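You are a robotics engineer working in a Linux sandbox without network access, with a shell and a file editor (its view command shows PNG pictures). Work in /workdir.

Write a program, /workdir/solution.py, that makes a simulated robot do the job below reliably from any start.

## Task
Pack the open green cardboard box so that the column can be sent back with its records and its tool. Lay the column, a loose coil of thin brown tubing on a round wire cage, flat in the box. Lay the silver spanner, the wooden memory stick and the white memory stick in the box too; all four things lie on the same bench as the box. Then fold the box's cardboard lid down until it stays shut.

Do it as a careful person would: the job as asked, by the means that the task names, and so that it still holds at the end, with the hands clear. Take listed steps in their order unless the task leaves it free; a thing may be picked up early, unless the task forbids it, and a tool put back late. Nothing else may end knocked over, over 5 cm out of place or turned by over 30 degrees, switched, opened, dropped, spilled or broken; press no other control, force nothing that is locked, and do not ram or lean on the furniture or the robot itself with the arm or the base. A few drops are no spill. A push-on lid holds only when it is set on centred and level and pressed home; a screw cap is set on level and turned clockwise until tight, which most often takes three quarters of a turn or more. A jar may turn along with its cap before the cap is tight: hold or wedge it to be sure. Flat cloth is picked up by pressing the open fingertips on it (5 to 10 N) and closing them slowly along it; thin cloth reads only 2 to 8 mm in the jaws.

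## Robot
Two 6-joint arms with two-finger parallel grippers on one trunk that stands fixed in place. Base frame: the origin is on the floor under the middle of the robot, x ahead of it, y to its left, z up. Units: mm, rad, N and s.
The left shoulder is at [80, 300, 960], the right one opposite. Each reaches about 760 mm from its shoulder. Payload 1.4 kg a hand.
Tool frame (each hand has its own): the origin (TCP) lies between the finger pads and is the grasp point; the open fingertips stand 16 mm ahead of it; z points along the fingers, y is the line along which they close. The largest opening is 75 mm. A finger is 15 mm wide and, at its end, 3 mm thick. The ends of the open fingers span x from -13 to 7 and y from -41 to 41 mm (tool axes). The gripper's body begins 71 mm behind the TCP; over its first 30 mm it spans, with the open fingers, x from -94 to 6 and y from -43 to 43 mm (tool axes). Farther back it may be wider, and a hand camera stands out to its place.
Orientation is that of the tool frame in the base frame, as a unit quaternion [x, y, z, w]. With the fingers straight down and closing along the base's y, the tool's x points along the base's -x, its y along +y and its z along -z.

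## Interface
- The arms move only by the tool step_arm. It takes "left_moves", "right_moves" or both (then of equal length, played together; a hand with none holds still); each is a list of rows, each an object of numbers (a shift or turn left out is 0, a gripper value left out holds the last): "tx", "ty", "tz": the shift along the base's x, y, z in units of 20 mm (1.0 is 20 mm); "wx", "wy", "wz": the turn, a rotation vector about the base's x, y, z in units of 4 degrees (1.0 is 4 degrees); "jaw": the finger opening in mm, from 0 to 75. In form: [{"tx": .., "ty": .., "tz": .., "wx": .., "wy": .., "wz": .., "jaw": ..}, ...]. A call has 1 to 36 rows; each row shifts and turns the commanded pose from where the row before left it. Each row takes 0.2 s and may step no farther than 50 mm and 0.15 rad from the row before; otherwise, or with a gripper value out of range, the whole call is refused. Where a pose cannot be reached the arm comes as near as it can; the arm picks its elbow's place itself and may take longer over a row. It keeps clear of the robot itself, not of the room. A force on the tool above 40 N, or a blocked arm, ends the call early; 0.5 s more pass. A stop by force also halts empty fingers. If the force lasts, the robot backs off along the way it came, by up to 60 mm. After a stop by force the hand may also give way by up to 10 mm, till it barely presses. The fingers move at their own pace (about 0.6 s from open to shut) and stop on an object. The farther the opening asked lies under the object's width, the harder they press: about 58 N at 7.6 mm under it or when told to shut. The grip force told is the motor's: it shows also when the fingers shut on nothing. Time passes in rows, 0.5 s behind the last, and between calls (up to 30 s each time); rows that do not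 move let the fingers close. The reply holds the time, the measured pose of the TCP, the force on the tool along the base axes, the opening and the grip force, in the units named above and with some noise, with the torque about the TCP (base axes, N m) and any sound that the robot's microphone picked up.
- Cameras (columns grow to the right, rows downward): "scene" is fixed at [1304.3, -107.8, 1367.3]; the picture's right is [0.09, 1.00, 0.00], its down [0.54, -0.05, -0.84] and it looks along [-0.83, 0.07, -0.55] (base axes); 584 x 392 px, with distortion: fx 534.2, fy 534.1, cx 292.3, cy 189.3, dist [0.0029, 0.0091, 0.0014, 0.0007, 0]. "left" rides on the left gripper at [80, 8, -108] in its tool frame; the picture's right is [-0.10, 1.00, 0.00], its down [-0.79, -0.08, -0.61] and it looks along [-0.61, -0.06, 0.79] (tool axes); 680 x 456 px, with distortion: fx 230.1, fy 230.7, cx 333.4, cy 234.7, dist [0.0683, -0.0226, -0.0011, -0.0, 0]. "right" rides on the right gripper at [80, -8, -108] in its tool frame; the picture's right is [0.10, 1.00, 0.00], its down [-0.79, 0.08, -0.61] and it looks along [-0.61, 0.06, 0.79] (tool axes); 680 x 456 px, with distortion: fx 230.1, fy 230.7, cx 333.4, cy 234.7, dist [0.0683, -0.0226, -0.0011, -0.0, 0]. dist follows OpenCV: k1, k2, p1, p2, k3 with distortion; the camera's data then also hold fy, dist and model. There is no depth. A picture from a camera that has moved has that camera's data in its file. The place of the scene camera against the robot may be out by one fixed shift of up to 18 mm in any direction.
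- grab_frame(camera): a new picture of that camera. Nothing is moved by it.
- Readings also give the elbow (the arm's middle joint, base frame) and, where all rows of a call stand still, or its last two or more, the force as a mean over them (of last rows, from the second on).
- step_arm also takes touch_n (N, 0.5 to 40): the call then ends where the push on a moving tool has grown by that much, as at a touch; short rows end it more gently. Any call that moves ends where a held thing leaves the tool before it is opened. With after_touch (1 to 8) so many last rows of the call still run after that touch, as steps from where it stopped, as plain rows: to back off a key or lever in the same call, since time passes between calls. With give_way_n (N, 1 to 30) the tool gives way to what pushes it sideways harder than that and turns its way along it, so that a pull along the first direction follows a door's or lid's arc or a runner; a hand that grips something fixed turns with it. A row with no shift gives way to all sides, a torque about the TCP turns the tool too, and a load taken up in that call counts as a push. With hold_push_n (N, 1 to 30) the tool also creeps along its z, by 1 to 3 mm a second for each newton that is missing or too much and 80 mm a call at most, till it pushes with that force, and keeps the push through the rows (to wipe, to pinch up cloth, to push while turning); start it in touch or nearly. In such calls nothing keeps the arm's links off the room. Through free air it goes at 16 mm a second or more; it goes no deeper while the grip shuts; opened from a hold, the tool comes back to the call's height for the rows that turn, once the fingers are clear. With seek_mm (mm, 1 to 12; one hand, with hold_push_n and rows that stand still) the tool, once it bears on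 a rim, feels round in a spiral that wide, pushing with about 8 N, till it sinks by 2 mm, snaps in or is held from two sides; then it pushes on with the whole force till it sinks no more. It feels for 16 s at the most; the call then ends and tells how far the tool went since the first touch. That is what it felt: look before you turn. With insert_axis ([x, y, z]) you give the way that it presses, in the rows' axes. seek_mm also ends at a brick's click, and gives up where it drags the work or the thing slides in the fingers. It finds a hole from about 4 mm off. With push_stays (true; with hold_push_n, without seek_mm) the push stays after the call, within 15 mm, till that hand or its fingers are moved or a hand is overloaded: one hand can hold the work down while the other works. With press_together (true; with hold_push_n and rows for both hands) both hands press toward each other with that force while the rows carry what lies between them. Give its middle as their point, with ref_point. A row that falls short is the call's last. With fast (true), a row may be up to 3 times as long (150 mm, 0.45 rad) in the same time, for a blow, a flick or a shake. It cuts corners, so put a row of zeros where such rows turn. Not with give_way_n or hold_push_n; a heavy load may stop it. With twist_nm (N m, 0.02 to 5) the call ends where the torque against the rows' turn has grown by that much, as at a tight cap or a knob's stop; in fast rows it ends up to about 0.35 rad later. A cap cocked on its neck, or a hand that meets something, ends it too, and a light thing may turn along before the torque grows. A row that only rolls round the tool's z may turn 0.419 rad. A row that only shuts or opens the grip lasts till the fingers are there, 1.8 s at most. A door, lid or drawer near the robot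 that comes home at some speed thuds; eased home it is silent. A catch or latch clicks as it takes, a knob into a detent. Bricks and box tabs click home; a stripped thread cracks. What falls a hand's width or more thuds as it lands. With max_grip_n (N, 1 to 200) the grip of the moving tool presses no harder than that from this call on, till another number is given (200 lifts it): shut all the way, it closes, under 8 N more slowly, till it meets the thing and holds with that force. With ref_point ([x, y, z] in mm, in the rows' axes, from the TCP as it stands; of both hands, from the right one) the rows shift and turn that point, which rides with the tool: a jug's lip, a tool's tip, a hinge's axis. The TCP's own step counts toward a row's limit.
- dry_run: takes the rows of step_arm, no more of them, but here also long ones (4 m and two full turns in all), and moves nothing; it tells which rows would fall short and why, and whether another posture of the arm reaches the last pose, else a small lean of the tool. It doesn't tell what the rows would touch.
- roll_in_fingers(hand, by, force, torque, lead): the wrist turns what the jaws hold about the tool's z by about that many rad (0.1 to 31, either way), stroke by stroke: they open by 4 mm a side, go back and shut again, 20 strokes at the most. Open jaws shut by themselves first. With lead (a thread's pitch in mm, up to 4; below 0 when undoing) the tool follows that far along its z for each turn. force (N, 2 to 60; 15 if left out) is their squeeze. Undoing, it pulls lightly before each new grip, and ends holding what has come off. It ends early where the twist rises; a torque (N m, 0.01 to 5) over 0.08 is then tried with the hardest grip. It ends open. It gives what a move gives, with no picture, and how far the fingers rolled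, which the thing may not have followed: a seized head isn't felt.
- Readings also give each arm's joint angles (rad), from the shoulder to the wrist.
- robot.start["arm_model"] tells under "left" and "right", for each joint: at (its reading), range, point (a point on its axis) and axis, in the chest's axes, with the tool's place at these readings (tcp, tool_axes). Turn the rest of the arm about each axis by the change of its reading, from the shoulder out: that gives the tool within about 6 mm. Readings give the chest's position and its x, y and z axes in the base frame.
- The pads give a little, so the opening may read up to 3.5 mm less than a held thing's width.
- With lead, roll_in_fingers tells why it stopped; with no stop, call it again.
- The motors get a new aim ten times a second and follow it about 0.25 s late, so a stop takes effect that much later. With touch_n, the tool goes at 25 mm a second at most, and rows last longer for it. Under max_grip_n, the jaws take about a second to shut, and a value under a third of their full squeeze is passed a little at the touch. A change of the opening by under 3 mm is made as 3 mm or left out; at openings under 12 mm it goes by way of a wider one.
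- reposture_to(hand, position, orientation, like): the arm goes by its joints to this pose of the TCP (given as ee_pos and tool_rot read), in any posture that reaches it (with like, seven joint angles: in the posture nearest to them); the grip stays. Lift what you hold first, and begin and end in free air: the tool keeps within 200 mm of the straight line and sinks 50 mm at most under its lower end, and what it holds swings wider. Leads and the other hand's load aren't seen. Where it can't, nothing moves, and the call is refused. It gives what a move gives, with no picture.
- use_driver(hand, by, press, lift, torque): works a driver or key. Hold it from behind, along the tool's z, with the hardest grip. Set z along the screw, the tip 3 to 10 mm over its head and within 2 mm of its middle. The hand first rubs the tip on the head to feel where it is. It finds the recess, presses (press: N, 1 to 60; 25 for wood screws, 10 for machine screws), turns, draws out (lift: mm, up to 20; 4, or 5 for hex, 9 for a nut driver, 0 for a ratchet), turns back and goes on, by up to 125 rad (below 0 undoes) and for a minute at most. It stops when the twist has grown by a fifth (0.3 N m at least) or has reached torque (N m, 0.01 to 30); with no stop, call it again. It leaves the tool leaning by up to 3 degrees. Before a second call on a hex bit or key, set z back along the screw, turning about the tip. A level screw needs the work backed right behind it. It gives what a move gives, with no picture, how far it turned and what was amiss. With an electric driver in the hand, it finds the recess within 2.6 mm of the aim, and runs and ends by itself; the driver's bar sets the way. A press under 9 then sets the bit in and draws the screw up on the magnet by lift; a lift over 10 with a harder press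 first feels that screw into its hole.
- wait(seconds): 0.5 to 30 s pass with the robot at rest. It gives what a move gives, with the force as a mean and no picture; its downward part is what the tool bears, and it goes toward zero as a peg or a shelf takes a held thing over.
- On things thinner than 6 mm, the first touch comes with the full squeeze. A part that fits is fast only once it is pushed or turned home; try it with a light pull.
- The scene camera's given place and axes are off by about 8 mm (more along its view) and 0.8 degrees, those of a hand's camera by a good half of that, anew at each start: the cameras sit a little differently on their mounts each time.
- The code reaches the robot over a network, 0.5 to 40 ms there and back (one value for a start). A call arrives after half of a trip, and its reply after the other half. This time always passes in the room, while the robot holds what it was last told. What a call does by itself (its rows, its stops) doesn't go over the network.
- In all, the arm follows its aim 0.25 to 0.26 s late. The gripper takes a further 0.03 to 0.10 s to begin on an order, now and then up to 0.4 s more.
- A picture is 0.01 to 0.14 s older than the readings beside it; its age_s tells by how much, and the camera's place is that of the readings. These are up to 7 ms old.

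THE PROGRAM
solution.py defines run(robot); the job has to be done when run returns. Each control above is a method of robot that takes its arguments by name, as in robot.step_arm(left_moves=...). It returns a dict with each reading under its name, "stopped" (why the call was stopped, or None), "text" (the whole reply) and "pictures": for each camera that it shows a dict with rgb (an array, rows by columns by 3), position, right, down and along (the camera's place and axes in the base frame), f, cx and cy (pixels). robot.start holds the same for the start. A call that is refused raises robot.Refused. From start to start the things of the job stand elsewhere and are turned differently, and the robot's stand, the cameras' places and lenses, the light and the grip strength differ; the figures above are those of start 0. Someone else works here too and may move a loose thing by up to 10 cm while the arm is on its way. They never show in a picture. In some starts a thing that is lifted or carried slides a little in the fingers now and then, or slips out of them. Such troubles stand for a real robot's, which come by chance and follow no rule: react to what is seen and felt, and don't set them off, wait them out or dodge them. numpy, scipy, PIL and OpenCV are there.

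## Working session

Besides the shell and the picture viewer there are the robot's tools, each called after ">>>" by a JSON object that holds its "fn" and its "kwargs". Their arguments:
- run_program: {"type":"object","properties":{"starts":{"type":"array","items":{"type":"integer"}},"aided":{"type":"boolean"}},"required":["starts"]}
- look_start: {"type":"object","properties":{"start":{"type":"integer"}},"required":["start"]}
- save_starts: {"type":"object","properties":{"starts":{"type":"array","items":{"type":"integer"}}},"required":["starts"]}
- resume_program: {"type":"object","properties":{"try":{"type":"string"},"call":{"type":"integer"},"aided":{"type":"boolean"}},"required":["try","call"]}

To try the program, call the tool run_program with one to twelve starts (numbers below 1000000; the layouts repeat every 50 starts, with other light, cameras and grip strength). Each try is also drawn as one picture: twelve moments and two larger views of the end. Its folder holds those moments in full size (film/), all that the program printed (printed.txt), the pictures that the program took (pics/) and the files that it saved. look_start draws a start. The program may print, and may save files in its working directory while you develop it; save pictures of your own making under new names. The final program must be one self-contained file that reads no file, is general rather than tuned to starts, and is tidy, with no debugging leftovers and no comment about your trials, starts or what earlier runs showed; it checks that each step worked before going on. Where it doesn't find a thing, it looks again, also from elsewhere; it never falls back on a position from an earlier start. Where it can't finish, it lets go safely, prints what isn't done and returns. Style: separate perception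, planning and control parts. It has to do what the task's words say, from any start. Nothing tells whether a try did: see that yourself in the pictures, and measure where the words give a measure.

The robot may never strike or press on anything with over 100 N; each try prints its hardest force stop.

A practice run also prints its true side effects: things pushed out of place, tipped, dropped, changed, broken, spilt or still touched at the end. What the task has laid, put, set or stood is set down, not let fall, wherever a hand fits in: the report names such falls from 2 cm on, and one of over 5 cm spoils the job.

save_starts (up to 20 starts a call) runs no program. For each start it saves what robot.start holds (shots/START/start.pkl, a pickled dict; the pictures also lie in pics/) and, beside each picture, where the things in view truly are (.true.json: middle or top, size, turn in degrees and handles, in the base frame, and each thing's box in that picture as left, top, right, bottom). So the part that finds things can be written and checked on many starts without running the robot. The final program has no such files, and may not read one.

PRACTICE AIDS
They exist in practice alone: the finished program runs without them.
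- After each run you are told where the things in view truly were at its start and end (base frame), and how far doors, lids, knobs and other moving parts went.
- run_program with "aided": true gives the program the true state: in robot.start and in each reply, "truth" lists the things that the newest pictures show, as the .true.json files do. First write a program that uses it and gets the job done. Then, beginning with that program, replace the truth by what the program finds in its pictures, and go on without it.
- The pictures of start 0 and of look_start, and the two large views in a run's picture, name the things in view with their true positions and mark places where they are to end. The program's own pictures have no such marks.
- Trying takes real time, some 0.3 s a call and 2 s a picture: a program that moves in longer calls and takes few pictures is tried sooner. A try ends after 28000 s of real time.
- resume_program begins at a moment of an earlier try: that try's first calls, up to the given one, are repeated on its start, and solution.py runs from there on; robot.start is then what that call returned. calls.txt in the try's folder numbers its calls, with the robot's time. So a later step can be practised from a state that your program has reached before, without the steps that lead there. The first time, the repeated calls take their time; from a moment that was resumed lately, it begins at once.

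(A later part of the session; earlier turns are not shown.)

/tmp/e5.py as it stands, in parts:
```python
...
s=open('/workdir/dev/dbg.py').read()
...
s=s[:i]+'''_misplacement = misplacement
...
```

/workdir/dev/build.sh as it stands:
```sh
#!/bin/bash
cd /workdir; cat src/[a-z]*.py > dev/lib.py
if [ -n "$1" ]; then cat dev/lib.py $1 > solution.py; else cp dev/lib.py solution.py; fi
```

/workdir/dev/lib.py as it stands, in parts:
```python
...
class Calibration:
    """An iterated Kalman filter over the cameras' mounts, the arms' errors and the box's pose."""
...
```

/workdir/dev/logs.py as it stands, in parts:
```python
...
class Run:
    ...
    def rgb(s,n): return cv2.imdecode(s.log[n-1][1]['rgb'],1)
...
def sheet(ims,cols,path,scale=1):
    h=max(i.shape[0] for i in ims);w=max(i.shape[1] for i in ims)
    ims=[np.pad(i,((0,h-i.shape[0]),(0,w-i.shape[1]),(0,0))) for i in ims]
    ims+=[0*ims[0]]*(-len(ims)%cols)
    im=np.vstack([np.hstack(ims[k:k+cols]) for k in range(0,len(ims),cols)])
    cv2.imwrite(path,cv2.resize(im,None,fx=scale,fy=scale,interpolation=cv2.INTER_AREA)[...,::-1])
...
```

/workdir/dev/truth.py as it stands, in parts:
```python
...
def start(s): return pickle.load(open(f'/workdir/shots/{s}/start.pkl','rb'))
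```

```bash
cd /workdir; for s in 12 1 33; do echo "== $s"; grep -B9 -A9 "SETBACK.*left the tool" runs/014_start$s/trace.txt | grep -v "fit " | cut -c1-175; done
```

```text
== 12
[  142 c88 p32]    travel right p [ 536.9 -302.6  805.1] miss [-0.2 -0.6 -1.6] F [2.1, 0.4, 2.6] jaw 38.1 clear 36 3s
[  142 c90 p34]    is_there [-0.7  0.1 -0. ]
[  148 c97 p34]    settle right p [ 536.  -302.5  770.3] miss [-2.2  0.3 -3.5] F [0.8, -0.9, -0.3] jaw 38.1
[  150 c99 p34]    touch_down right p [ 542.3 -303.   769.2] miss [ 3.7 -0.1  8.4] F [-0.2, 0.5, 0.9] jaw 38.1
[  152 c100 p34]    grip right p [ 542.3 -302.7  768. ] miss [3.7 0.2 7.3] F [0.9, 0.3, 1.4] jaw 10.1
[  154 c102 p34] lay right
[  154 c103 p35]    plan_lay [-81.1 -20.8] [-86.7  -0.3  -0.1]
[  158 c104 p35] HEARD thud
[  158 c104 p35] SETBACK the right arm was stopped in row 15 (right hand): the held thing left the tool; the commanded pose is now the measured one
[  158 c104 p35] recover
[  159 c105 p35]    open right p [ 547.9 -139.7  903.9] miss [0.  0.1 0. ] F [0.0, 0.7, 0.1] jaw 24.1
[  163 c106 p35]    travel right p [ 341.1 -448.5  970.5] miss [1.1 1.5 0.5] F [5.5, -1.9, 2.4] jaw 74.9 clear 104 4s
[  163 c106 p35] pack spanner
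[  163 c109 p38]    spot wooden memory stick ['s', 'l', 'r'] 0.74 [ 380.6 -303.1] err [11.6 -0.6] yaw 180
[  163 c109 p38]    spot spanner ['s', 'l', 'r'] 0.66 [ 486.3 -140.1] err [ 0.1 -1.1] yaw -1
[  163 c109 p38]    spot white memory stick ['s', 'l', 'r'] 0.71 [ 329.1 -248.8] err [-0.7 -1.1] yaw 4
--
[  171 c112 p40]    spot spanner ['r'] 0.79 [ 488.1 -137. ] err [1.6 1.8] yaw -1
[  171 c112 p40]    plan_transfer 10+2 grasp [15.7 17.5  0.9] 0.89 lay [-72.7 -19.9] [-96.   -1.3  -1. ]
[  175 c114 p40]    travel right p [ 460.6 -154.2  807.3] miss [-0.9  1.   0.2] F [0.8, 0.3, 1.9] jaw 45.1 clear 22 4s
[  175 c116 p42]    is_there [-4.  -0.9 -0. ]
[  179 c119 p42]    settle right p [ 463.  -152.1  773.8] miss [ 0.2  0.9 -0.3] F [-0.9, -1.9, 2.3] jaw 45.1
[  180 c121 p42]    touch_down right p [ 461.4 -152.7  766.4] miss [-2.   0.1  5.2] F [-3.8, -1.6, 5.3] jaw 45.1
[  183 c122 p42]    grip right p [ 466.2 -152.4  766.6] miss [2.8 0.4 5.5] F [-3.3, -1.9, 5.5] jaw 11.5
[  185 c124 p42] SETBACK the right arm was stopped in row 3 (right hand): the held thing left the tool; the commanded pose is now the measured one
[  185 c124 p42] recover
[  186 c125 p42]    open right p [ 463.  -152.8  809.2] miss [-0.1  0.4 -0.3] F [-0.9, 0.1, -0.1] jaw 24.1
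[  193 c129 p42]    travel right p [ 339.4 -449.8  971. ] miss [-0.7  0.2  1. ] F [1.4, -0.5, -0.2] jaw 74.9 clear 103 4s
[  193 c129 p42] pack spanner
[  193 c132 p45]    spot wooden memory stick ['s', 'l', 'r'] 0.74 [ 368.9 -304.3] err [-0.3 -1.9] yaw 0
[  193 c132 p45]    spot spanner ['s', 'l', 'r'] 0.86 [ 482.2 -148.1] err [1.9 0.7] yaw -0
[  193 c132 p45]    spot white memory stick ['s', 'l', 'r'] 0.74 [ 328.9 -248.4] err [-1.  -0.7] yaw -0
== 1
[  198 c110 p38]    spot spanner ['r'] 0.89 [ 659.8 -250.7] err [-0.1 -5.7] yaw -1
[  198 c110 p38]    plan_transfer 13+15 grasp [-44.5  37.    0.5] 0.40 lay [-66.9 -66.4] [-122.7   -8.2    8.3]
[  201 c111 p38]    travel right p [ 645.8 -231.4  802.2] miss [-1.8 -1.3 -3.8] F [-10.3, -2.4, 0.7] jaw 50.2 clear 32 3s
[  201 c113 p40]    is_there [-2.1  3.9 -0. ]
[  205 c116 p40]    settle right p [ 649.1 -233.6  772.6] miss [-1.4  0.5 -0.7] F [-9.1, -1.7, 0.6] jaw 50.2
[  206 c118 p40]    touch_down right p [ 654.8 -235.   768.4] miss [ 3.4 -0.1  8. ] F [-2.5, 0.6, 2.4] jaw 50.2
[  209 c119 p40]    grip right p [ 654.9 -236.9  768. ] miss [ 3.6 -2.   7.6] F [5.7, 2.6, 2.9] jaw 9.9
[  211 c121 p40] SETBACK the right arm was stopped in row 3 (right hand): the held thing left the tool; the commanded pose is now the measured one
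[  211 c121 p40] recover
[  212 c122 p40]    open right p [ 652.6 -229.4  815.5] miss [-0.4 -0.   0.5] F [-6.8, -3.0, -0.5] jaw 23.9
[  220 c126 p40]    travel right p [ 340.6 -449.5  971.3] miss [0.6 0.6 1.4] F [4.6, -1.8, 0.7] jaw 74.9 clear 106 4s
[  220 c126 p40] pack spanner
[  220 c129 p43]    spot wooden memory stick ['s', 'l', 'r'] 0.67 [ 447.5 -119.5] err [-0.6 -0.2] yaw -1
[  220 c129 p43]    spot spanner ['s', 'l', 'r'] 0.66 [ 656.9 -241.2] err [-2.7  0.1] yaw 1
[  220 c129 p43]    spot white memory stick ['s', 'l', 'r'] 0.62 [ 477.5 -370.5] err [-0.6  1.6] yaw -0
== 33
[  132 c82 p42]    spot spanner ['r'] 0.83 [ 751. -238.] err [-0.2  0.8] yaw -2
[  132 c82 p42]    plan_transfer 24+14 grasp [15.7 45.3  0.1] 0.79 lay [76.9 -6.2] [148.3  -8.5  -5.7]
[  136 c83 p42]    travel right p [ 725.2 -259.9  808. ] miss [2.4 2.1 3.3] F [2.9, 0.3, 1.4] jaw 56.0 clear 40 4s
[  136 c85 p44]    is_there None
[  137 c86 p44]    BIGMISS right p [ 718.4 -261.4  794.4] miss [ -4.1   0.5 -10.6] F [-11.5, 0.0, 0.6] jaw 56.0
[  141 c90 p44]    settle right p [ 729.1 -259.8  770.8] miss [ 0.2  0.4 -1.6] F [-9.5, -0.4, 1.4] jaw 56.0
[  143 c92 p44]    touch_down right p [ 731.2 -260.1  764. ] miss [ 0.8 -0.3  4.5] F [1.1, 0.2, 0.2] jaw 56.0
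[  146 c93 p44] SETBACK the right arm was stopped in row 1 (right hand): the held thing left the tool; the commanded pose is now the measured one
[  146 c93 p44] recover
[  147 c94 p44]    BIGMISS right p [ 731.2 -259.3  772.4] miss [-6.1 -0.6 -9.8] F [15.0, 1.0, -3.3] jaw 0.0
[  154 c97 p44]    travel right p [ 339.8 -451.2  971.4] miss [-0.3 -1.3  1.6] F [3.4, -2.5, -0.5] jaw 75.0 clear 105 5s
[  154 c97 p44] pack spanner
[  154 c100 p47]    spot wooden memory stick ['s', 'l', 'r'] 0.78 [ 601.  -147.2] err [ 5.3 10.3] yaw -179
[  154 c100 p47]    spot spanner ['s', 'l', 'r'] 0.74 [ 765.2 -255.7] err [-1.7 -4.7] yaw -1
[  154 c100 p47]    spot white memory stick ['s', 'l', 'r'] 0.72 [ 585.2 -323.1] err [-1.  -1.6] yaw -2
```

```bash
cd /workdir; grep -B12 -A14 "SETBACK" runs/014_start7/trace.txt | grep -v "fit " | cut -c1-175; echo == 5; grep -B12 -A8 "SETBACK" runs/014_start5/trace.txt | grep -v "fit " | cut -c1-175
```

```text
[  281 c183 p60]    plan_transfer 13+1 grasp [70.6 43.1 -3.4] -0.03 lay [65.9 -4.2] [-139.1    0.     0.3]
[  285 c184 p60]    travel right p [ 639.7 -181.   801.4] miss [-1.5  1.1 -4.4] F [-8.0, -0.5, 0.9] jaw 51.9 clear 32 3s
[  285 c186 p62]    is_there [-2.8 -2.2 -0. ]
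[  289 c190 p62]    settle right p [ 640.5 -176.2  773.6] miss [-0.1  0.7  0.2] F [3.7, 0.7, -0.4] jaw 51.9
[  291 c192 p62]    touch_down right p [ 640.7 -175.7  767.9] miss [-0.4 -0.   7.4] F [-3.1, -1.4, 2.2] jaw 51.9
[  293 c193 p62]    grip right p [ 643.3 -174.6  767.3] miss [2.2 1.1 6.8] F [-7.9, -1.7, 2.4] jaw 20.2
[  295 c195 p62] lay right
[  295 c196 p63]    plan_lay [65.9 -4.2] [-139.1    0.     0.3]
[  300 c197 p63]    travel right p [611.5   7.8 837.2] miss [ 0.1 -2.2 -1.6] F [0.6, -0.9, 1.6] jaw 20.2 clear 40 4s
[  301 c200 p65]    travel right p [598.6  18.8 811.1] miss [0.2 0.5 2.2] F [2.4, 0.9, 1.3] jaw 20.2 clear 26 1s
[  303 c202 p65] SETBACK the right arm is held up
[  303 c202 p65] recover
[  306 c205 p65] pack wooden memory stick
[  306 c205 p65] lay right
[  306 c206 p66]    plan_lay [65.9 -4.2] [-139.1    0.     0.3]
[  307 c207 p66]    travel right p [607.   21.9 833.4] miss [ 0.6 -0.5  2.3] F [4.6, 2.4, -0.3] jaw 20.0 clear 46 1s
[  308 c210 p68]    travel right p [599.   16.2 810. ] miss [ 0.5 -2.2  1.1] F [-10.3, -4.2, 1.9] jaw 20.0 clear 28 1s
[  314 c216 p68]    settle right p [603.1  22.4 776.1] miss [ 0.  -0.  -0.4] F [-1.9, -2.2, 0.6] jaw 20.0
[  315 c218 p68]    touch_down right p [604.9  24.1 771.9] miss [0.8 0.9 5.3] F [-11.7, -6.1, 4.7] jaw 20.0
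[  316 c219 p68]    open right p [606.3  24.5 771.3] miss [2.2 1.3 4.7] F [-6.5, -4.6, 2.9] jaw 35.0
[  322 c223 p68]    travel right p [653.8   5.  907.6] miss [1.2 0.6 2.6] F [10.0, 5.4, -1.7] jaw 75.0 clear 52 2s
[  322 c225 p70]    spot wooden memory stick ['r'] 0.92 [616.2  34.3] err [-9.  -5.4] yaw -179
[  322 c225 p70] pack white memory stick
--
[  348 c246 p78]    travel right p [470.6 -54.2 836.8] miss [-0.1 -1.  -2.3] F [0.4, -0.5, 2.1] jaw 18.2 clear 37 5s
[  350 c250 p80]    travel right p [431.  -44.2 813.3] miss [-1.9 -2.5 -0.2] F [-11.8, -7.5, -0.6] jaw 18.2 clear 9 2s
[  353 c253 p80]    settle right p [433.5 -40.8 781.4] miss [0.3 0.8 0.9] F [0.0, 0.1, 1.6] jaw 18.2
[  355 c255 p80]    touch_down right p [432.5 -41.8 773.7] miss [-0.8 -0.1  3.2] F [0.9, 0.4, 3.8] jaw 18.2
[  356 c256 p80]    open right p [431.8 -42.1 771.4] miss [-1.5 -0.4  0.9] F [-3.6, -3.2, 2.0] jaw 33.1
[  363 c262 p80]    travel right p [510.4 -45.7 858. ] miss [-0.9 -0.7 -0.6] F [-1.0, 0.0, -2.0] jaw 75.0 clear 50 4s
[  363 c264 p82]    spot white memory stick ['r'] 0.00 None 
[  368 c265 p82]    travel right p [517.1 -70.8 886.4] miss [ 1.4 -0.3 -0.1] F [8.5, 2.8, 1.4] jaw 75.0 clear 51 5s
[  368 c267 p84]    spot white memory stick ['r'] 0.00 None 
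[  368 c267 p84] SETBACK the white memory stick is not seen lying in the box
[  368 c267 p84] recover
[  372 c268 p84]    travel right p [ 341.8 -452.6  971.1] miss [ 1.8 -2.6  1.1] F [4.0, -1.4, 1.7] jaw 75.0 clear 102 5s
[  372 c268 p84] pack white memory stick
[  372 c271 p87]    spot white memory stick ['s', 'l', 'r'] 0.36 [657.3 117.7] err [220.9 158.5] yaw 113
[  372 c271 p87]    plan_stage left None 27
[  372 c271 p87]    plan_legs 0 [('right', array([ -91.9, -106. ,  838. ]))]
[  372 c271 p87] slide_leg right [548.5  -7.  -22.1  90.6]
[  392 c272 p87]    travel right p [ 525.5 -145.2  845. ] miss [-5.5  0.8 -4.1] F [0.2, -0.3, 2.2] jaw 56.0 clear 23 19s
[  393 c275 p89]    travel right p [ 527.8 -145.8  837.3] miss [-1.3  0.1 -0.7] F [0.5, -0.8, 2.5] jaw 56.0 clear 20 1s
[  393 c275 p89]    settle right p [ 527.8 -145.8  837.3] miss [-1.3  0.1 -0.7] F [0.5, -0.8, 2.5] jaw 56.0
[  396 c276 p89]    grip right p [ 527.2 -146.2  836. ] miss [-1.9 -0.3 -2. ] F [0.2, -0.5, 2.9] jaw 2.9
[  406 c285 p89]    settle right p [422.  -70.1 837.1] miss [-1.5  0.6 -1. ] F [-1.3, -3.8, -0.2] jaw 2.9
[  408 c286 p89]    open right p [422.1 -70.5 837. ] miss [-1.4  0.2 -1.1] F [0.6, -0.8, 0.1] jaw 56.2
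[  408 c287 p90] pick left white memory stick None
[  408 c287 p90]    plan_transfer 12+5 grasp [-38.1  41.   -7.2] 0.01 lay [37.5 33.5] [165.5  -5.   -8.4]
[  414 c288 p90]    BIGMISS right p [ 345.3 -457.8  980.1] miss [ 5.2 -7.8 10. ] F [-1.6, 2.0, -0.2] jaw 75.0
[  414 c288 p90]    travel right p [ 345.3 -457.8  980.1] miss [ 5.2 -7.8 10. ] F [-1.6, 2.0, -0.2] jaw 75.0 clear 104 6s
[  419 c289 p90]    travel left p [676.8 175.6 879.8] miss [-1.9 -1.3 -1.1] F [-6.8, 0.3, 2.6] jaw 74.8 clear 49 4s
[  419 c291 p92]    spot white memory stick ['l'] 0.12 None 
[  423 c292 p92]    travel left p [688.6 203.  935.3] miss [ 0.7 -0.4 -0.5] F [-4.9, 1.0, -3.1] jaw 74.8 clear 50 5s
[  423 c294 p94]    spot white memory stick ['l'] 0.28 None 
[  423 c294 p94] SETBACK the white memory stick is not where it was seen
[  423 c294 p94] recover
[  428 c295 p94]    travel left p [340.4 449.6 970.4] miss [ 0.4 -0.4  0.4] F [4.9, 3.1, 1.9] jaw 74.8 clear 106 5s
[  428 c295 p94] pack white memory stick
[  428 c298 p97]    spot white memory stick ['s', 'l', 'r'] 0.30 None 
[  434 c299 p97]    travel right p [540.6 -56.3 915.6] miss [-1.3 -1.6 -5.1] F [-4.8, -2.7, -1.6] jaw 75.0 clear 47 6s
[  434 c301 p99]    spot white memory stick ['r'] 0.28 None 
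[  437 c302 p99]    travel right p [462.8 -36.2 925. ] miss [ 0.4 -0.3 -0.1] F [1.1, 1.0, -1.1] jaw 75.0 clear 50 2s
[  437 c304 p101]    spot white memory stick ['r'] 0.34 None 
[  440 c305 p101]    travel right p [ 525.8 -258.   873.8] miss [-0.2  0.3 -0.8] F [-0.6, -0.5, 1.7] jaw 75.0 clear 54 3s
== 5
[  149 c81 p32]    spot spanner ['r'] 0.88 [ 622.2 -302.9] err [0.3 1.4] yaw -0
[  149 c81 p32]    plan_transfer 3+6 grasp [-39.3  21.7   0.6] -0.56 lay [ 68.9 -41.9] [41.6  3.9  0.1]
[  152 c82 p32]    travel right p [ 602.8 -287.   802.3] miss [-1.8 -0.7 -4.6] F [-14.4, -1.3, 0.4] jaw 38.0 clear 33 3s
[  152 c84 p34]    is_there None
[  154 c85 p34]    travel right p [ 603.1 -295.7  866.6] miss [1.2 0.4 4.8] F [-9.6, -1.1, -2.1] jaw 75.0 clear 53 2s
[  154 c87 p36]    spot spanner ['r'] 0.21 None 
[  159 c88 p36]    travel right p [ 584.1 -360.4  882.2] miss [-0.7 -0.3  1.8] F [-3.4, -1.1, -1.8] jaw 75.0 clear 54 5s
[  159 c90 p38]    spot spanner ['r'] 0.20 None 
[  159 c90 p38] SETBACK the spanner is not where it was seen
[  159 c90 p38] recover
[  163 c91 p38]    travel right p [ 341.5 -450.8  967.9] miss [ 1.5 -0.8 -2.1] F [4.1, -2.0, 3.0] jaw 75.0 clear 100 4s
[  163 c91 p38] pack spanner
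[  163 c94 p41]    spot wooden memory stick ['s', 'l', 'r'] 0.56 [ 447.5 -185.9] err [-0.9 -5.2] yaw 0
[  163 c94 p41]    spot white memory stick ['s', 'l', 'r'] 0.67 [ 486.1 -347.5] err [ 1.5 -1.6] yaw 3
[  163 c94 p41]    spot spanner ['s', 'l', 'r'] 0.71 [ 600.4 -207.8] err [2.2 0.7] yaw -2
```

```bash
cd /workdir; sed -n 119,126p runs/014_start12/calls.txt; sed -n 117,122p runs/014_start1/calls.txt; cat > solution.py <<'EOF'
import numpy as np
def run(robot):
    def show(r):
        p = robot.grab_frame(camera="right")
        t = [t for t in p.get("truth", []) if "spanner" in t["name"]]
        print(r["t"], r["right_ee_pos"], r["right_gripper_width"], r["right_grasp_force"], r["stopped"], [{k: v for k, v in x.items() if k not in ("name", "box", "handles")} for x in t])
    show(robot.start)
    for k in range(9):
        show(robot.step_arm(right_moves=[{"tz": 0.4}]))
EOF
```

```text
119 178.6 s step_arm
120 179.6 s step_arm
121 180.5 s step_arm
122 182.8 s step_arm
123 184.0 s step_arm
124 185.2 s step_arm
125 186.3 s step_arm
126 187.3 s step_arm
117 205.6 s step_arm
118 206.5 s step_arm
119 208.8 s step_arm
120 209.9 s step_arm
121 211.3 s step_arm
122 212.2 s step_arm
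```

>>> {"fn": "resume_program", "kwargs": {"try": "014_start12", "call": 122, "aided": true}}

```text
start 12: the program ran to its end; ended at 190 s after 19 calls; force stops 0; side effects: spanner was dropped, not set down; 10 mm spanner was let fall 12 cm into its place; picture: runs/015_start12/film.png
truly, at the start (base frame, mm): capillary column middle [422.0, 391.0, 767.0], turned -129.0 degrees; column box top [557.0, 28.0, 753.0], turned 3.0 degrees; wooden memory stick middle [368.0, -300.0, 755.0], turned 99.0 degrees; white memory stick middle [329.0, -245.0, 754.0], turned 179.0 degrees; 10 mm spanner middle [549.0, -309.0, 753.0], turned 152.0 degrees; column box lid middle [552.0, 117.0, 955.0], turned to 79.9 degrees (shut 0.0, open 100.0); column box middle [557.0, 28.0, 799.0], turned 3.0 degrees; headspace cap middle [755.0, -260.0, 821.0], turned -90.0 degrees; headspace cap middle [755.0, -364.0, 821.0], turned -90.0 degrees; headspace cap middle [763.0, -312.0, 821.0], turned -90.0 degrees; headspace vial middle [755.0, -260.0, 787.0], turned -90.0 degrees; headspace vial middle [755.0, -364.0, 787.0], turned -90.0 degrees; headspace vial middle [763.0, -312.0, 787.0], turned -90.0 degrees; vial cap middle [754.0, -200.0, 782.0], turned -90.0 degrees; sample vial middle [754.0, -200.0, 768.0], turned -90.0 degrees; vial cap middle [754.0, -143.0, 782.0], turned -90.0 degrees
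truly, at the end (base frame, mm): capillary column middle [593.0, 33.0, 771.0], turned -137.0 degrees; column box top [557.0, 28.0, 753.0], turned 3.0 degrees; wooden memory stick middle [368.0, -300.0, 755.0], turned 99.0 degrees; 10 mm spanner middle [477.0, -154.0, 753.0], turned -165.0 degrees; column box lid middle [550.0, 148.0, 956.0], turned to 96.7 degrees (shut 0.0, open 100.0); column box middle [557.0, 28.0, 799.0], turned 3.0 degrees; vial cap middle [754.0, -143.0, 782.0], turned -90.0 degrees; vial cap middle [754.0, -200.0, 782.0], turned -90.0 degrees; sample vial middle [754.0, -200.0, 768.0], turned -90.0 degrees; vial cap middle [754.0, -100.0, 782.0], turned -90.0 degrees; sample vial middle [754.0, -100.0, 768.0], turned -90.0 degrees; headspace cap middle [755.0, -260.0, 821.0], turned -90.0 degrees; headspace vial middle [755.0, -260.0, 787.0], turned -90.0 degrees; preparation rack middle [790.0, -150.0, 761.0], turned -90.0 degrees; vial cap middle [797.0, -157.0, 782.0], turned -90.0 degrees; headspace cap middle [763.0, -312.0, 821.0], turned -90.0 degrees
truly, parts that move: column box lid turns from 0 (shut) to 100 (open) degrees: 79.9 at the start, 79.9 to 96.7 on the way, 96.7 at the end
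182.8 [465.2, -147.3, 768.5] 11.5 28.2 None [{'centre': [491.0, -144.0, 753.0], 'size': [141.0, 23.0, 7.0], 'yaw': -162.0, 'tilt': 1, 'foot_top_z': [749.0, 758.0]}]
183.6 [465.3, -147.4, 769.0] 11.5 28.0 None [{'centre': [491.0, -144.0, 753.0], 'size': [141.0, 23.0, 7.0], 'yaw': -162.0, 'tilt': 1, 'foot_top_z': [749.0, 758.0]}]
184.4 [461.6, -148.6, 769.2] 11.5 28.5 None [{'centre': [487.0, -145.0, 753.0], 'size': [141.0, 23.0, 7.0], 'yaw': -162.0, 'tilt': 1, 'foot_top_z': [749.0, 758.0]}]
185.2 [455.0, -151.7, 772.2] 11.5 28.6 None [{'centre': [479.0, -148.0, 755.0], 'size': [141.0, 23.0, 7.0], 'yaw': -162.0, 'tilt': 1, 'foot_top_z': [750.0, 760.0]}]
186.0 [454.7, -151.3, 780.6] 11.5 28.3 None [{'centre': [479.0, -148.0, 764.0], 'size': [141.0, 23.0, 7.0], 'yaw': -162.0, 'tilt': 1, 'foot_top_z': [758.0, 769.0]}]
186.8 [454.2, -152.1, 787.6] 11.5 28.4 None [{'centre': [478.0, -148.0, 771.0], 'size': [141.0, 23.0, 7.0], 'yaw': -162.0, 'tilt': 1, 'foot_top_z': [766.0, 776.0]}]
187.6 [454.9, -151.8, 796.8] 12.9 0.0 None [{'centre': [476.0, -151.0, 758.0], 'size': [141.0, 23.0, 7.0], 'yaw': -164.0, 'tilt': 4, 'foot_top_z': [752.0, 764.0]}]
188.7 [455.6, -151.8, 800.7] 0.0 43.2 stopped in row 1 (right hand): the held thing left the tool; the commanded pose is now the measured one [{'centre': [477.0, -154.0, 753.0], 'size': [141.0, 23.0, 7.0], 'yaw': -165.0, 'tilt': 1, 'foot_top_z': [749.0, 758.0]}]
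189.5 [451.3, -153.5, 800.9] 0.0 43.9 None [{'centre': [477.0, -154.0, 753.0], 'size': [141.0, 23.0, 7.0], 'yaw': -165.0, 'tilt': 1, 'foot_top_z': [749.0, 758.0]}]
190.3 [452.3, -153.4, 809.5] 0.0 43.2 None [{'centre': [477.0, -154.0, 753.0], 'size': [141.0, 23.0, 7.0], 'yaw': -165.0, 'tilt': 1, 'foot_top_z': [749.0, 758.0]}]
```

```bash
cd /workdir; dev/build.sh dev/dbg.py; grep -A22 "SETBACK the right arm was" runs/014_start33/trace.txt | grep -v "fit " | cut -c1-175 | tail -16; sed -n 199,206p runs/014_start7/calls.txt; cd dev; OMP_NUM_THREADS=1 python - <<'EOF'
from logs import *
a=Run('014_start7');b=Run('014_start33')
sheet([a.rgb(64),a.rgb(65),a.rgb(66),b.rgb(44)],2,'/workdir/view/s.png')
EOF
```

```text
[  154 c97 p44]    travel right p [ 339.8 -451.2  971.4] miss [-0.3 -1.3  1.6] F [3.4, -2.5, -0.5] jaw 75.0 clear 105 5s
[  154 c97 p44] pack spanner
[  154 c100 p47]    spot wooden memory stick ['s', 'l', 'r'] 0.78 [ 601.  -147.2] err [ 5.3 10.3] yaw -179
[  154 c100 p47]    spot spanner ['s', 'l', 'r'] 0.74 [ 765.2 -255.7] err [-1.7 -4.7] yaw -1
[  154 c100 p47]    spot white memory stick ['s', 'l', 'r'] 0.72 [ 585.2 -323.1] err [-1.  -1.6] yaw -2
[  154 c100 p47]    plan_stage right None 29
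[  154 c100 p47] pick right spanner None
[  154 c100 p47]    plan_transfer 13+13 grasp [11.1 44.4 -0.3] 1.00 lay [74.8 -0.1] [148.2  -7.9  -6.2]
[  163 c101 p47]    travel right p [ 755.1 -242.2  892.3] miss [ 1.2  2.9 -2.5] F [-15.9, -2.6, -1.3] jaw 75.0 clear 55 8s
[  163 c103 p49]    spot spanner ['r'] 0.85 [ 767.1 -252.4] err [-0.2 -1.6] yaw 1
[  163 c103 p49]    plan_transfer 13+14 grasp [11.7 45.1 -0.4] 1.00 lay [75.8  0.5] [148.2  -8.2  -5.9]
[  167 c104 p49]    travel right p [ 722.1 -264.7  801.5] miss [-2.   2.3 -3.5] F [-10.3, -0.5, 1.1] jaw 39.1 clear 34 4s
[  167 c106 p51]    is_there [-5.6 -3.2 -0. ]
[  168 c108 p51]    BIGMISS right p [ 732.  -265.7  803.3] miss [5.2 1.7 9.5] F [-11.1, -1.0, 1.2] jaw 39.1
[  171 c111 p51]    settle right p [ 731.1 -267.1  771.3] miss [ 0.4 -0.6 -1.1] F [3.6, 0.4, 2.1] jaw 39.1
[  173 c113 p51]    touch_down right p [ 731.1 -266.7  763.7] miss [-1.  -0.5  4.1] F [-6.5, -0.5, 2.2] jaw 39.1
199 299.6 s grab_frame
200 300.9 s step_arm
201 301.8 s step_arm
202 303.2 s step_arm
203 304.1 s step_arm
204 305.4 s step_arm
205 306.2 s step_arm
206 306.2 s grab_frame
```

View /workdir/view/s.png

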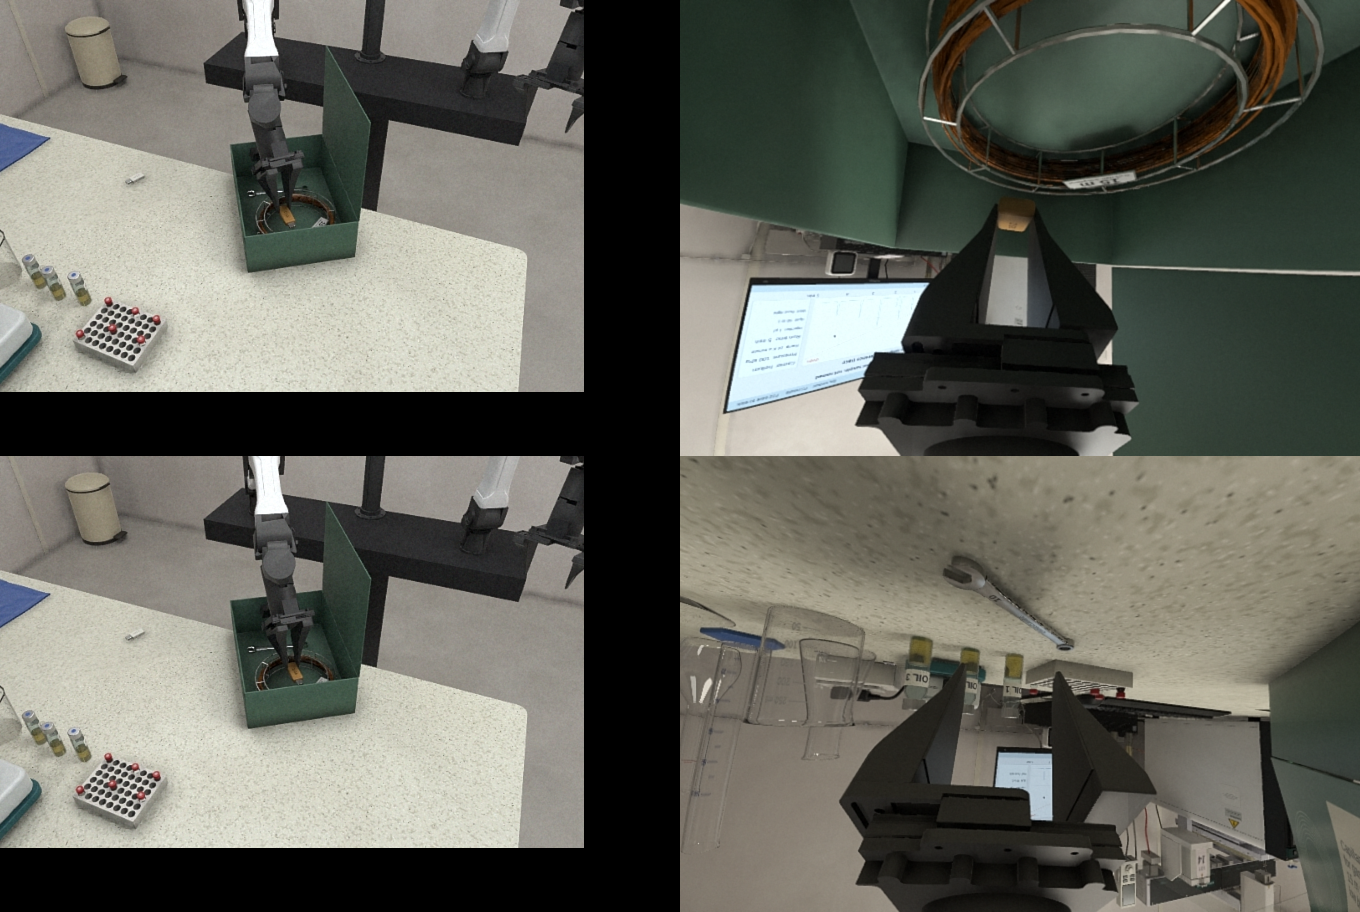

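```bash
cd /workdir; cat > solution.py <<'EOF'
def run(robot):
    print(robot.start["text"][:1500])
    for k in range(2):
        r = robot.wait(seconds=0.5); print(r["right_ee_pos"], r["right_joint angles"], r["right_ft_force"])
EOF
cd dev; OMP_NUM_THREADS=1 python - <<'EOF'
from logs import *
a=Run('014_start7')
for n in (64,66,67): print({k:v for k,v in a.log[n-1][2].items() if k.startswith('right')})
K=Calibration(a.start).nominal['right'];print(K.low,K.high, a.start['arm_model']['right']['range'])
EOF
```

```text
{'right_ee_pos': [613.5, 6.6, 837.8], 'right_tool_rot': [-0.365, 0.845, 0.148, 0.362], 'right_ft_force': [0.6, -0.9, 1.6], 'right_moment': [-0.02, 0.05, 0.11], 'right_gripper_width': 20.2, 'right_grasp_force': 28.5, 'right_joint angles': [0.461, 1.052, 0.0, 0.972, 0.342, 1.333, -0.257], 'right_elbow': [282.9, -188.9, 1091.0], "right joints allow a turn about the tool's z of": [2.269, -1.745]}
{'right_ee_pos': [607.3, 21.3, 834.6], 'right_tool_rot': [-0.355, 0.849, 0.132, 0.368], 'right_ft_force': [-0.1, -0.7, -2.7], 'right_moment': [0.0, -0.07, 0.0], 'right_gripper_width': 20.0, 'right_grasp_force': 28.8, 'right_joint angles': [0.501, 1.051, 0.0, 0.991, 0.312, 1.4, -0.22], 'right_elbow': [278.0, -179.9, 1091.2], "right joints allow a turn about the tool's z of": [2.269, -1.745]}
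{'right_ee_pos': [608.5, 21.4, 834.7], 'right_tool_rot': [-0.355, 0.848, 0.133, 0.371], 'right_ft_force': [4.6, 2.4, -0.3], 'right_moment': [-0.01, 0.05, -0.03], 'right_gripper_width': 20.0, 'right_grasp_force': 28.2, 'right_joint angles': [0.501, 1.051, 0.0, 0.993, 0.302, 1.4, -0.22], 'right_elbow': [277.9, -181.0, 1090.9], "right joints allow a turn about the tool's z of": [2.269, -1.745]}
[-2.58290227 -1.53607463  0.2        -1.29555453 -1.53585789 -2.05940241] [3.01960773 2.05930537 2.81426617 1.77622547 1.53592211 2.05957759] [[-2.58309, 3.01942], [-1.53589, 2.05949], [0.0, 0.0], [0.03491, 3.05433], [-1.53589, 1.53589], [0.03491, 3.10669], [-2.05949, 2.05949]]
```

>>> {"fn": "resume_program", "kwargs": {"try": "014_start7", "call": 202}}

```text
start 7: the program ran to its end; ended at 305 s after 2 calls; force stops 0; side effects: column box was pushed out of place; wood stick is still touched; picture: runs/016_start7/film.png
truly, at the start (base frame, mm): capillary column middle [704.0, 359.0, 767.0], turned 147.0 degrees; column box top [550.0, -2.0, 753.0], turned 89.0 degrees; wooden memory stick middle [647.0, -239.0, 755.0], turned 7.0 degrees; white memory stick middle [575.0, -393.0, 754.0], turned -113.0 degrees; 10 mm spanner middle [695.0, -399.0, 753.0], turned 105.0 degrees; column box lid middle [461.0, 0.0, 955.0], turned to 79.9 degrees (shut 0.0, open 100.0); column box middle [550.0, -2.0, 799.0], turned 89.0 degrees
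truly, at the end (base frame, mm): capillary column middle [596.0, 30.0, 771.0], turned -9.0 degrees; column box top [548.0, -6.0, 753.0], turned 33.0 degrees; wooden memory stick middle [634.0, 46.0, 789.0], turned -49.0 degrees; white memory stick middle [575.0, -393.0, 754.0], turned -113.0 degrees; 10 mm spanner middle [493.0, -56.0, 757.0], turned -61.0 degrees; column box lid middle [489.0, 85.0, 957.0], turned to 90.5 degrees (shut 0.0, open 100.0); column box middle [548.0, -6.0, 799.0], turned 33.0 degrees; vial cap middle [904.0, -100.0, 782.0], turned -90.0 degrees; vial cap middle [904.0, -143.0, 782.0], turned -90.0 degrees; vial cap middle [947.0, -100.0, 782.0], turned -90.0 degrees; vial cap middle [904.0, -200.0, 782.0], turned -90.0 degrees; preparation rack middle [940.0, -150.0, 761.0], turned -90.0 degrees; vial cap middle [947.0, -157.0, 782.0], turned -90.0 degrees; headspace vial middle [905.0, -260.0, 787.0], turned -90.0 degrees; headspace cap middle [905.0, -260.0, 821.0], turned -90.0 degrees; vial cap middle [976.0, -200.0, 782.0], turned -90.0 degrees
truly, parts that move: column box lid turns from 0 (shut) to 100 (open) degrees: 79.9 at the start, 79.9 to 90.7 on the way, 90.5 at the end
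t: 303.2
left_ee_pos: [343.4, 446.1, 979.9]
left_tool_rot: [0.197, 0.969, -0.029, 0.144]
left_ft_force: [0.4, 0.6, -0.6]
left_moment: [-0.03, -0.03, -0.03]
left_gripper_width: 74.8
left_grasp_force: 0.0
left_joint angles: [-0.492, 0.108, 0.0, 1.693, 1.15, 1.342, -0.871]
left_elbow: [102.8, 322.9, 1222.1]
right_ee_pos: [616.3, 28.2, 800.8]
right_tool_rot: [-0.355, 0.845, 0.133, 0.377]
right_ft_force: [-4.3, -3.3, 3.7]
right_moment: [0.04, -0.04, 0.02]
right_gripper_width: 20.0
right_grasp_force: 28.4
right_joint angles: [0.504, 1.145, 0.0, 0.955, 0.234, 1.4, -0.218]
right_elbow: [288.1, -173.9, 1068.8]
right joints allow a turn about the tool's z of: [2.269, -1.745]
chest position: [-0.2, -0.0, 960.0]
chest axes: [[1.0, 0.0, 0.0001], [0.0, 1.0, 0.0], [-0.0001, 0.0, 1.0]]
[616.4, 28.3, 800.8] [0.504, 1.145, 0.0, 0.955, 0.234, 1.4, -0.218] [-5.6, -4.1, 3.8]
[616.4, 28.3, 800.8] [0.504, 1.145, 0.0, 0.955, 0.234, 1.4, -0.218] [-6.3, -4.9, 3.3]
```

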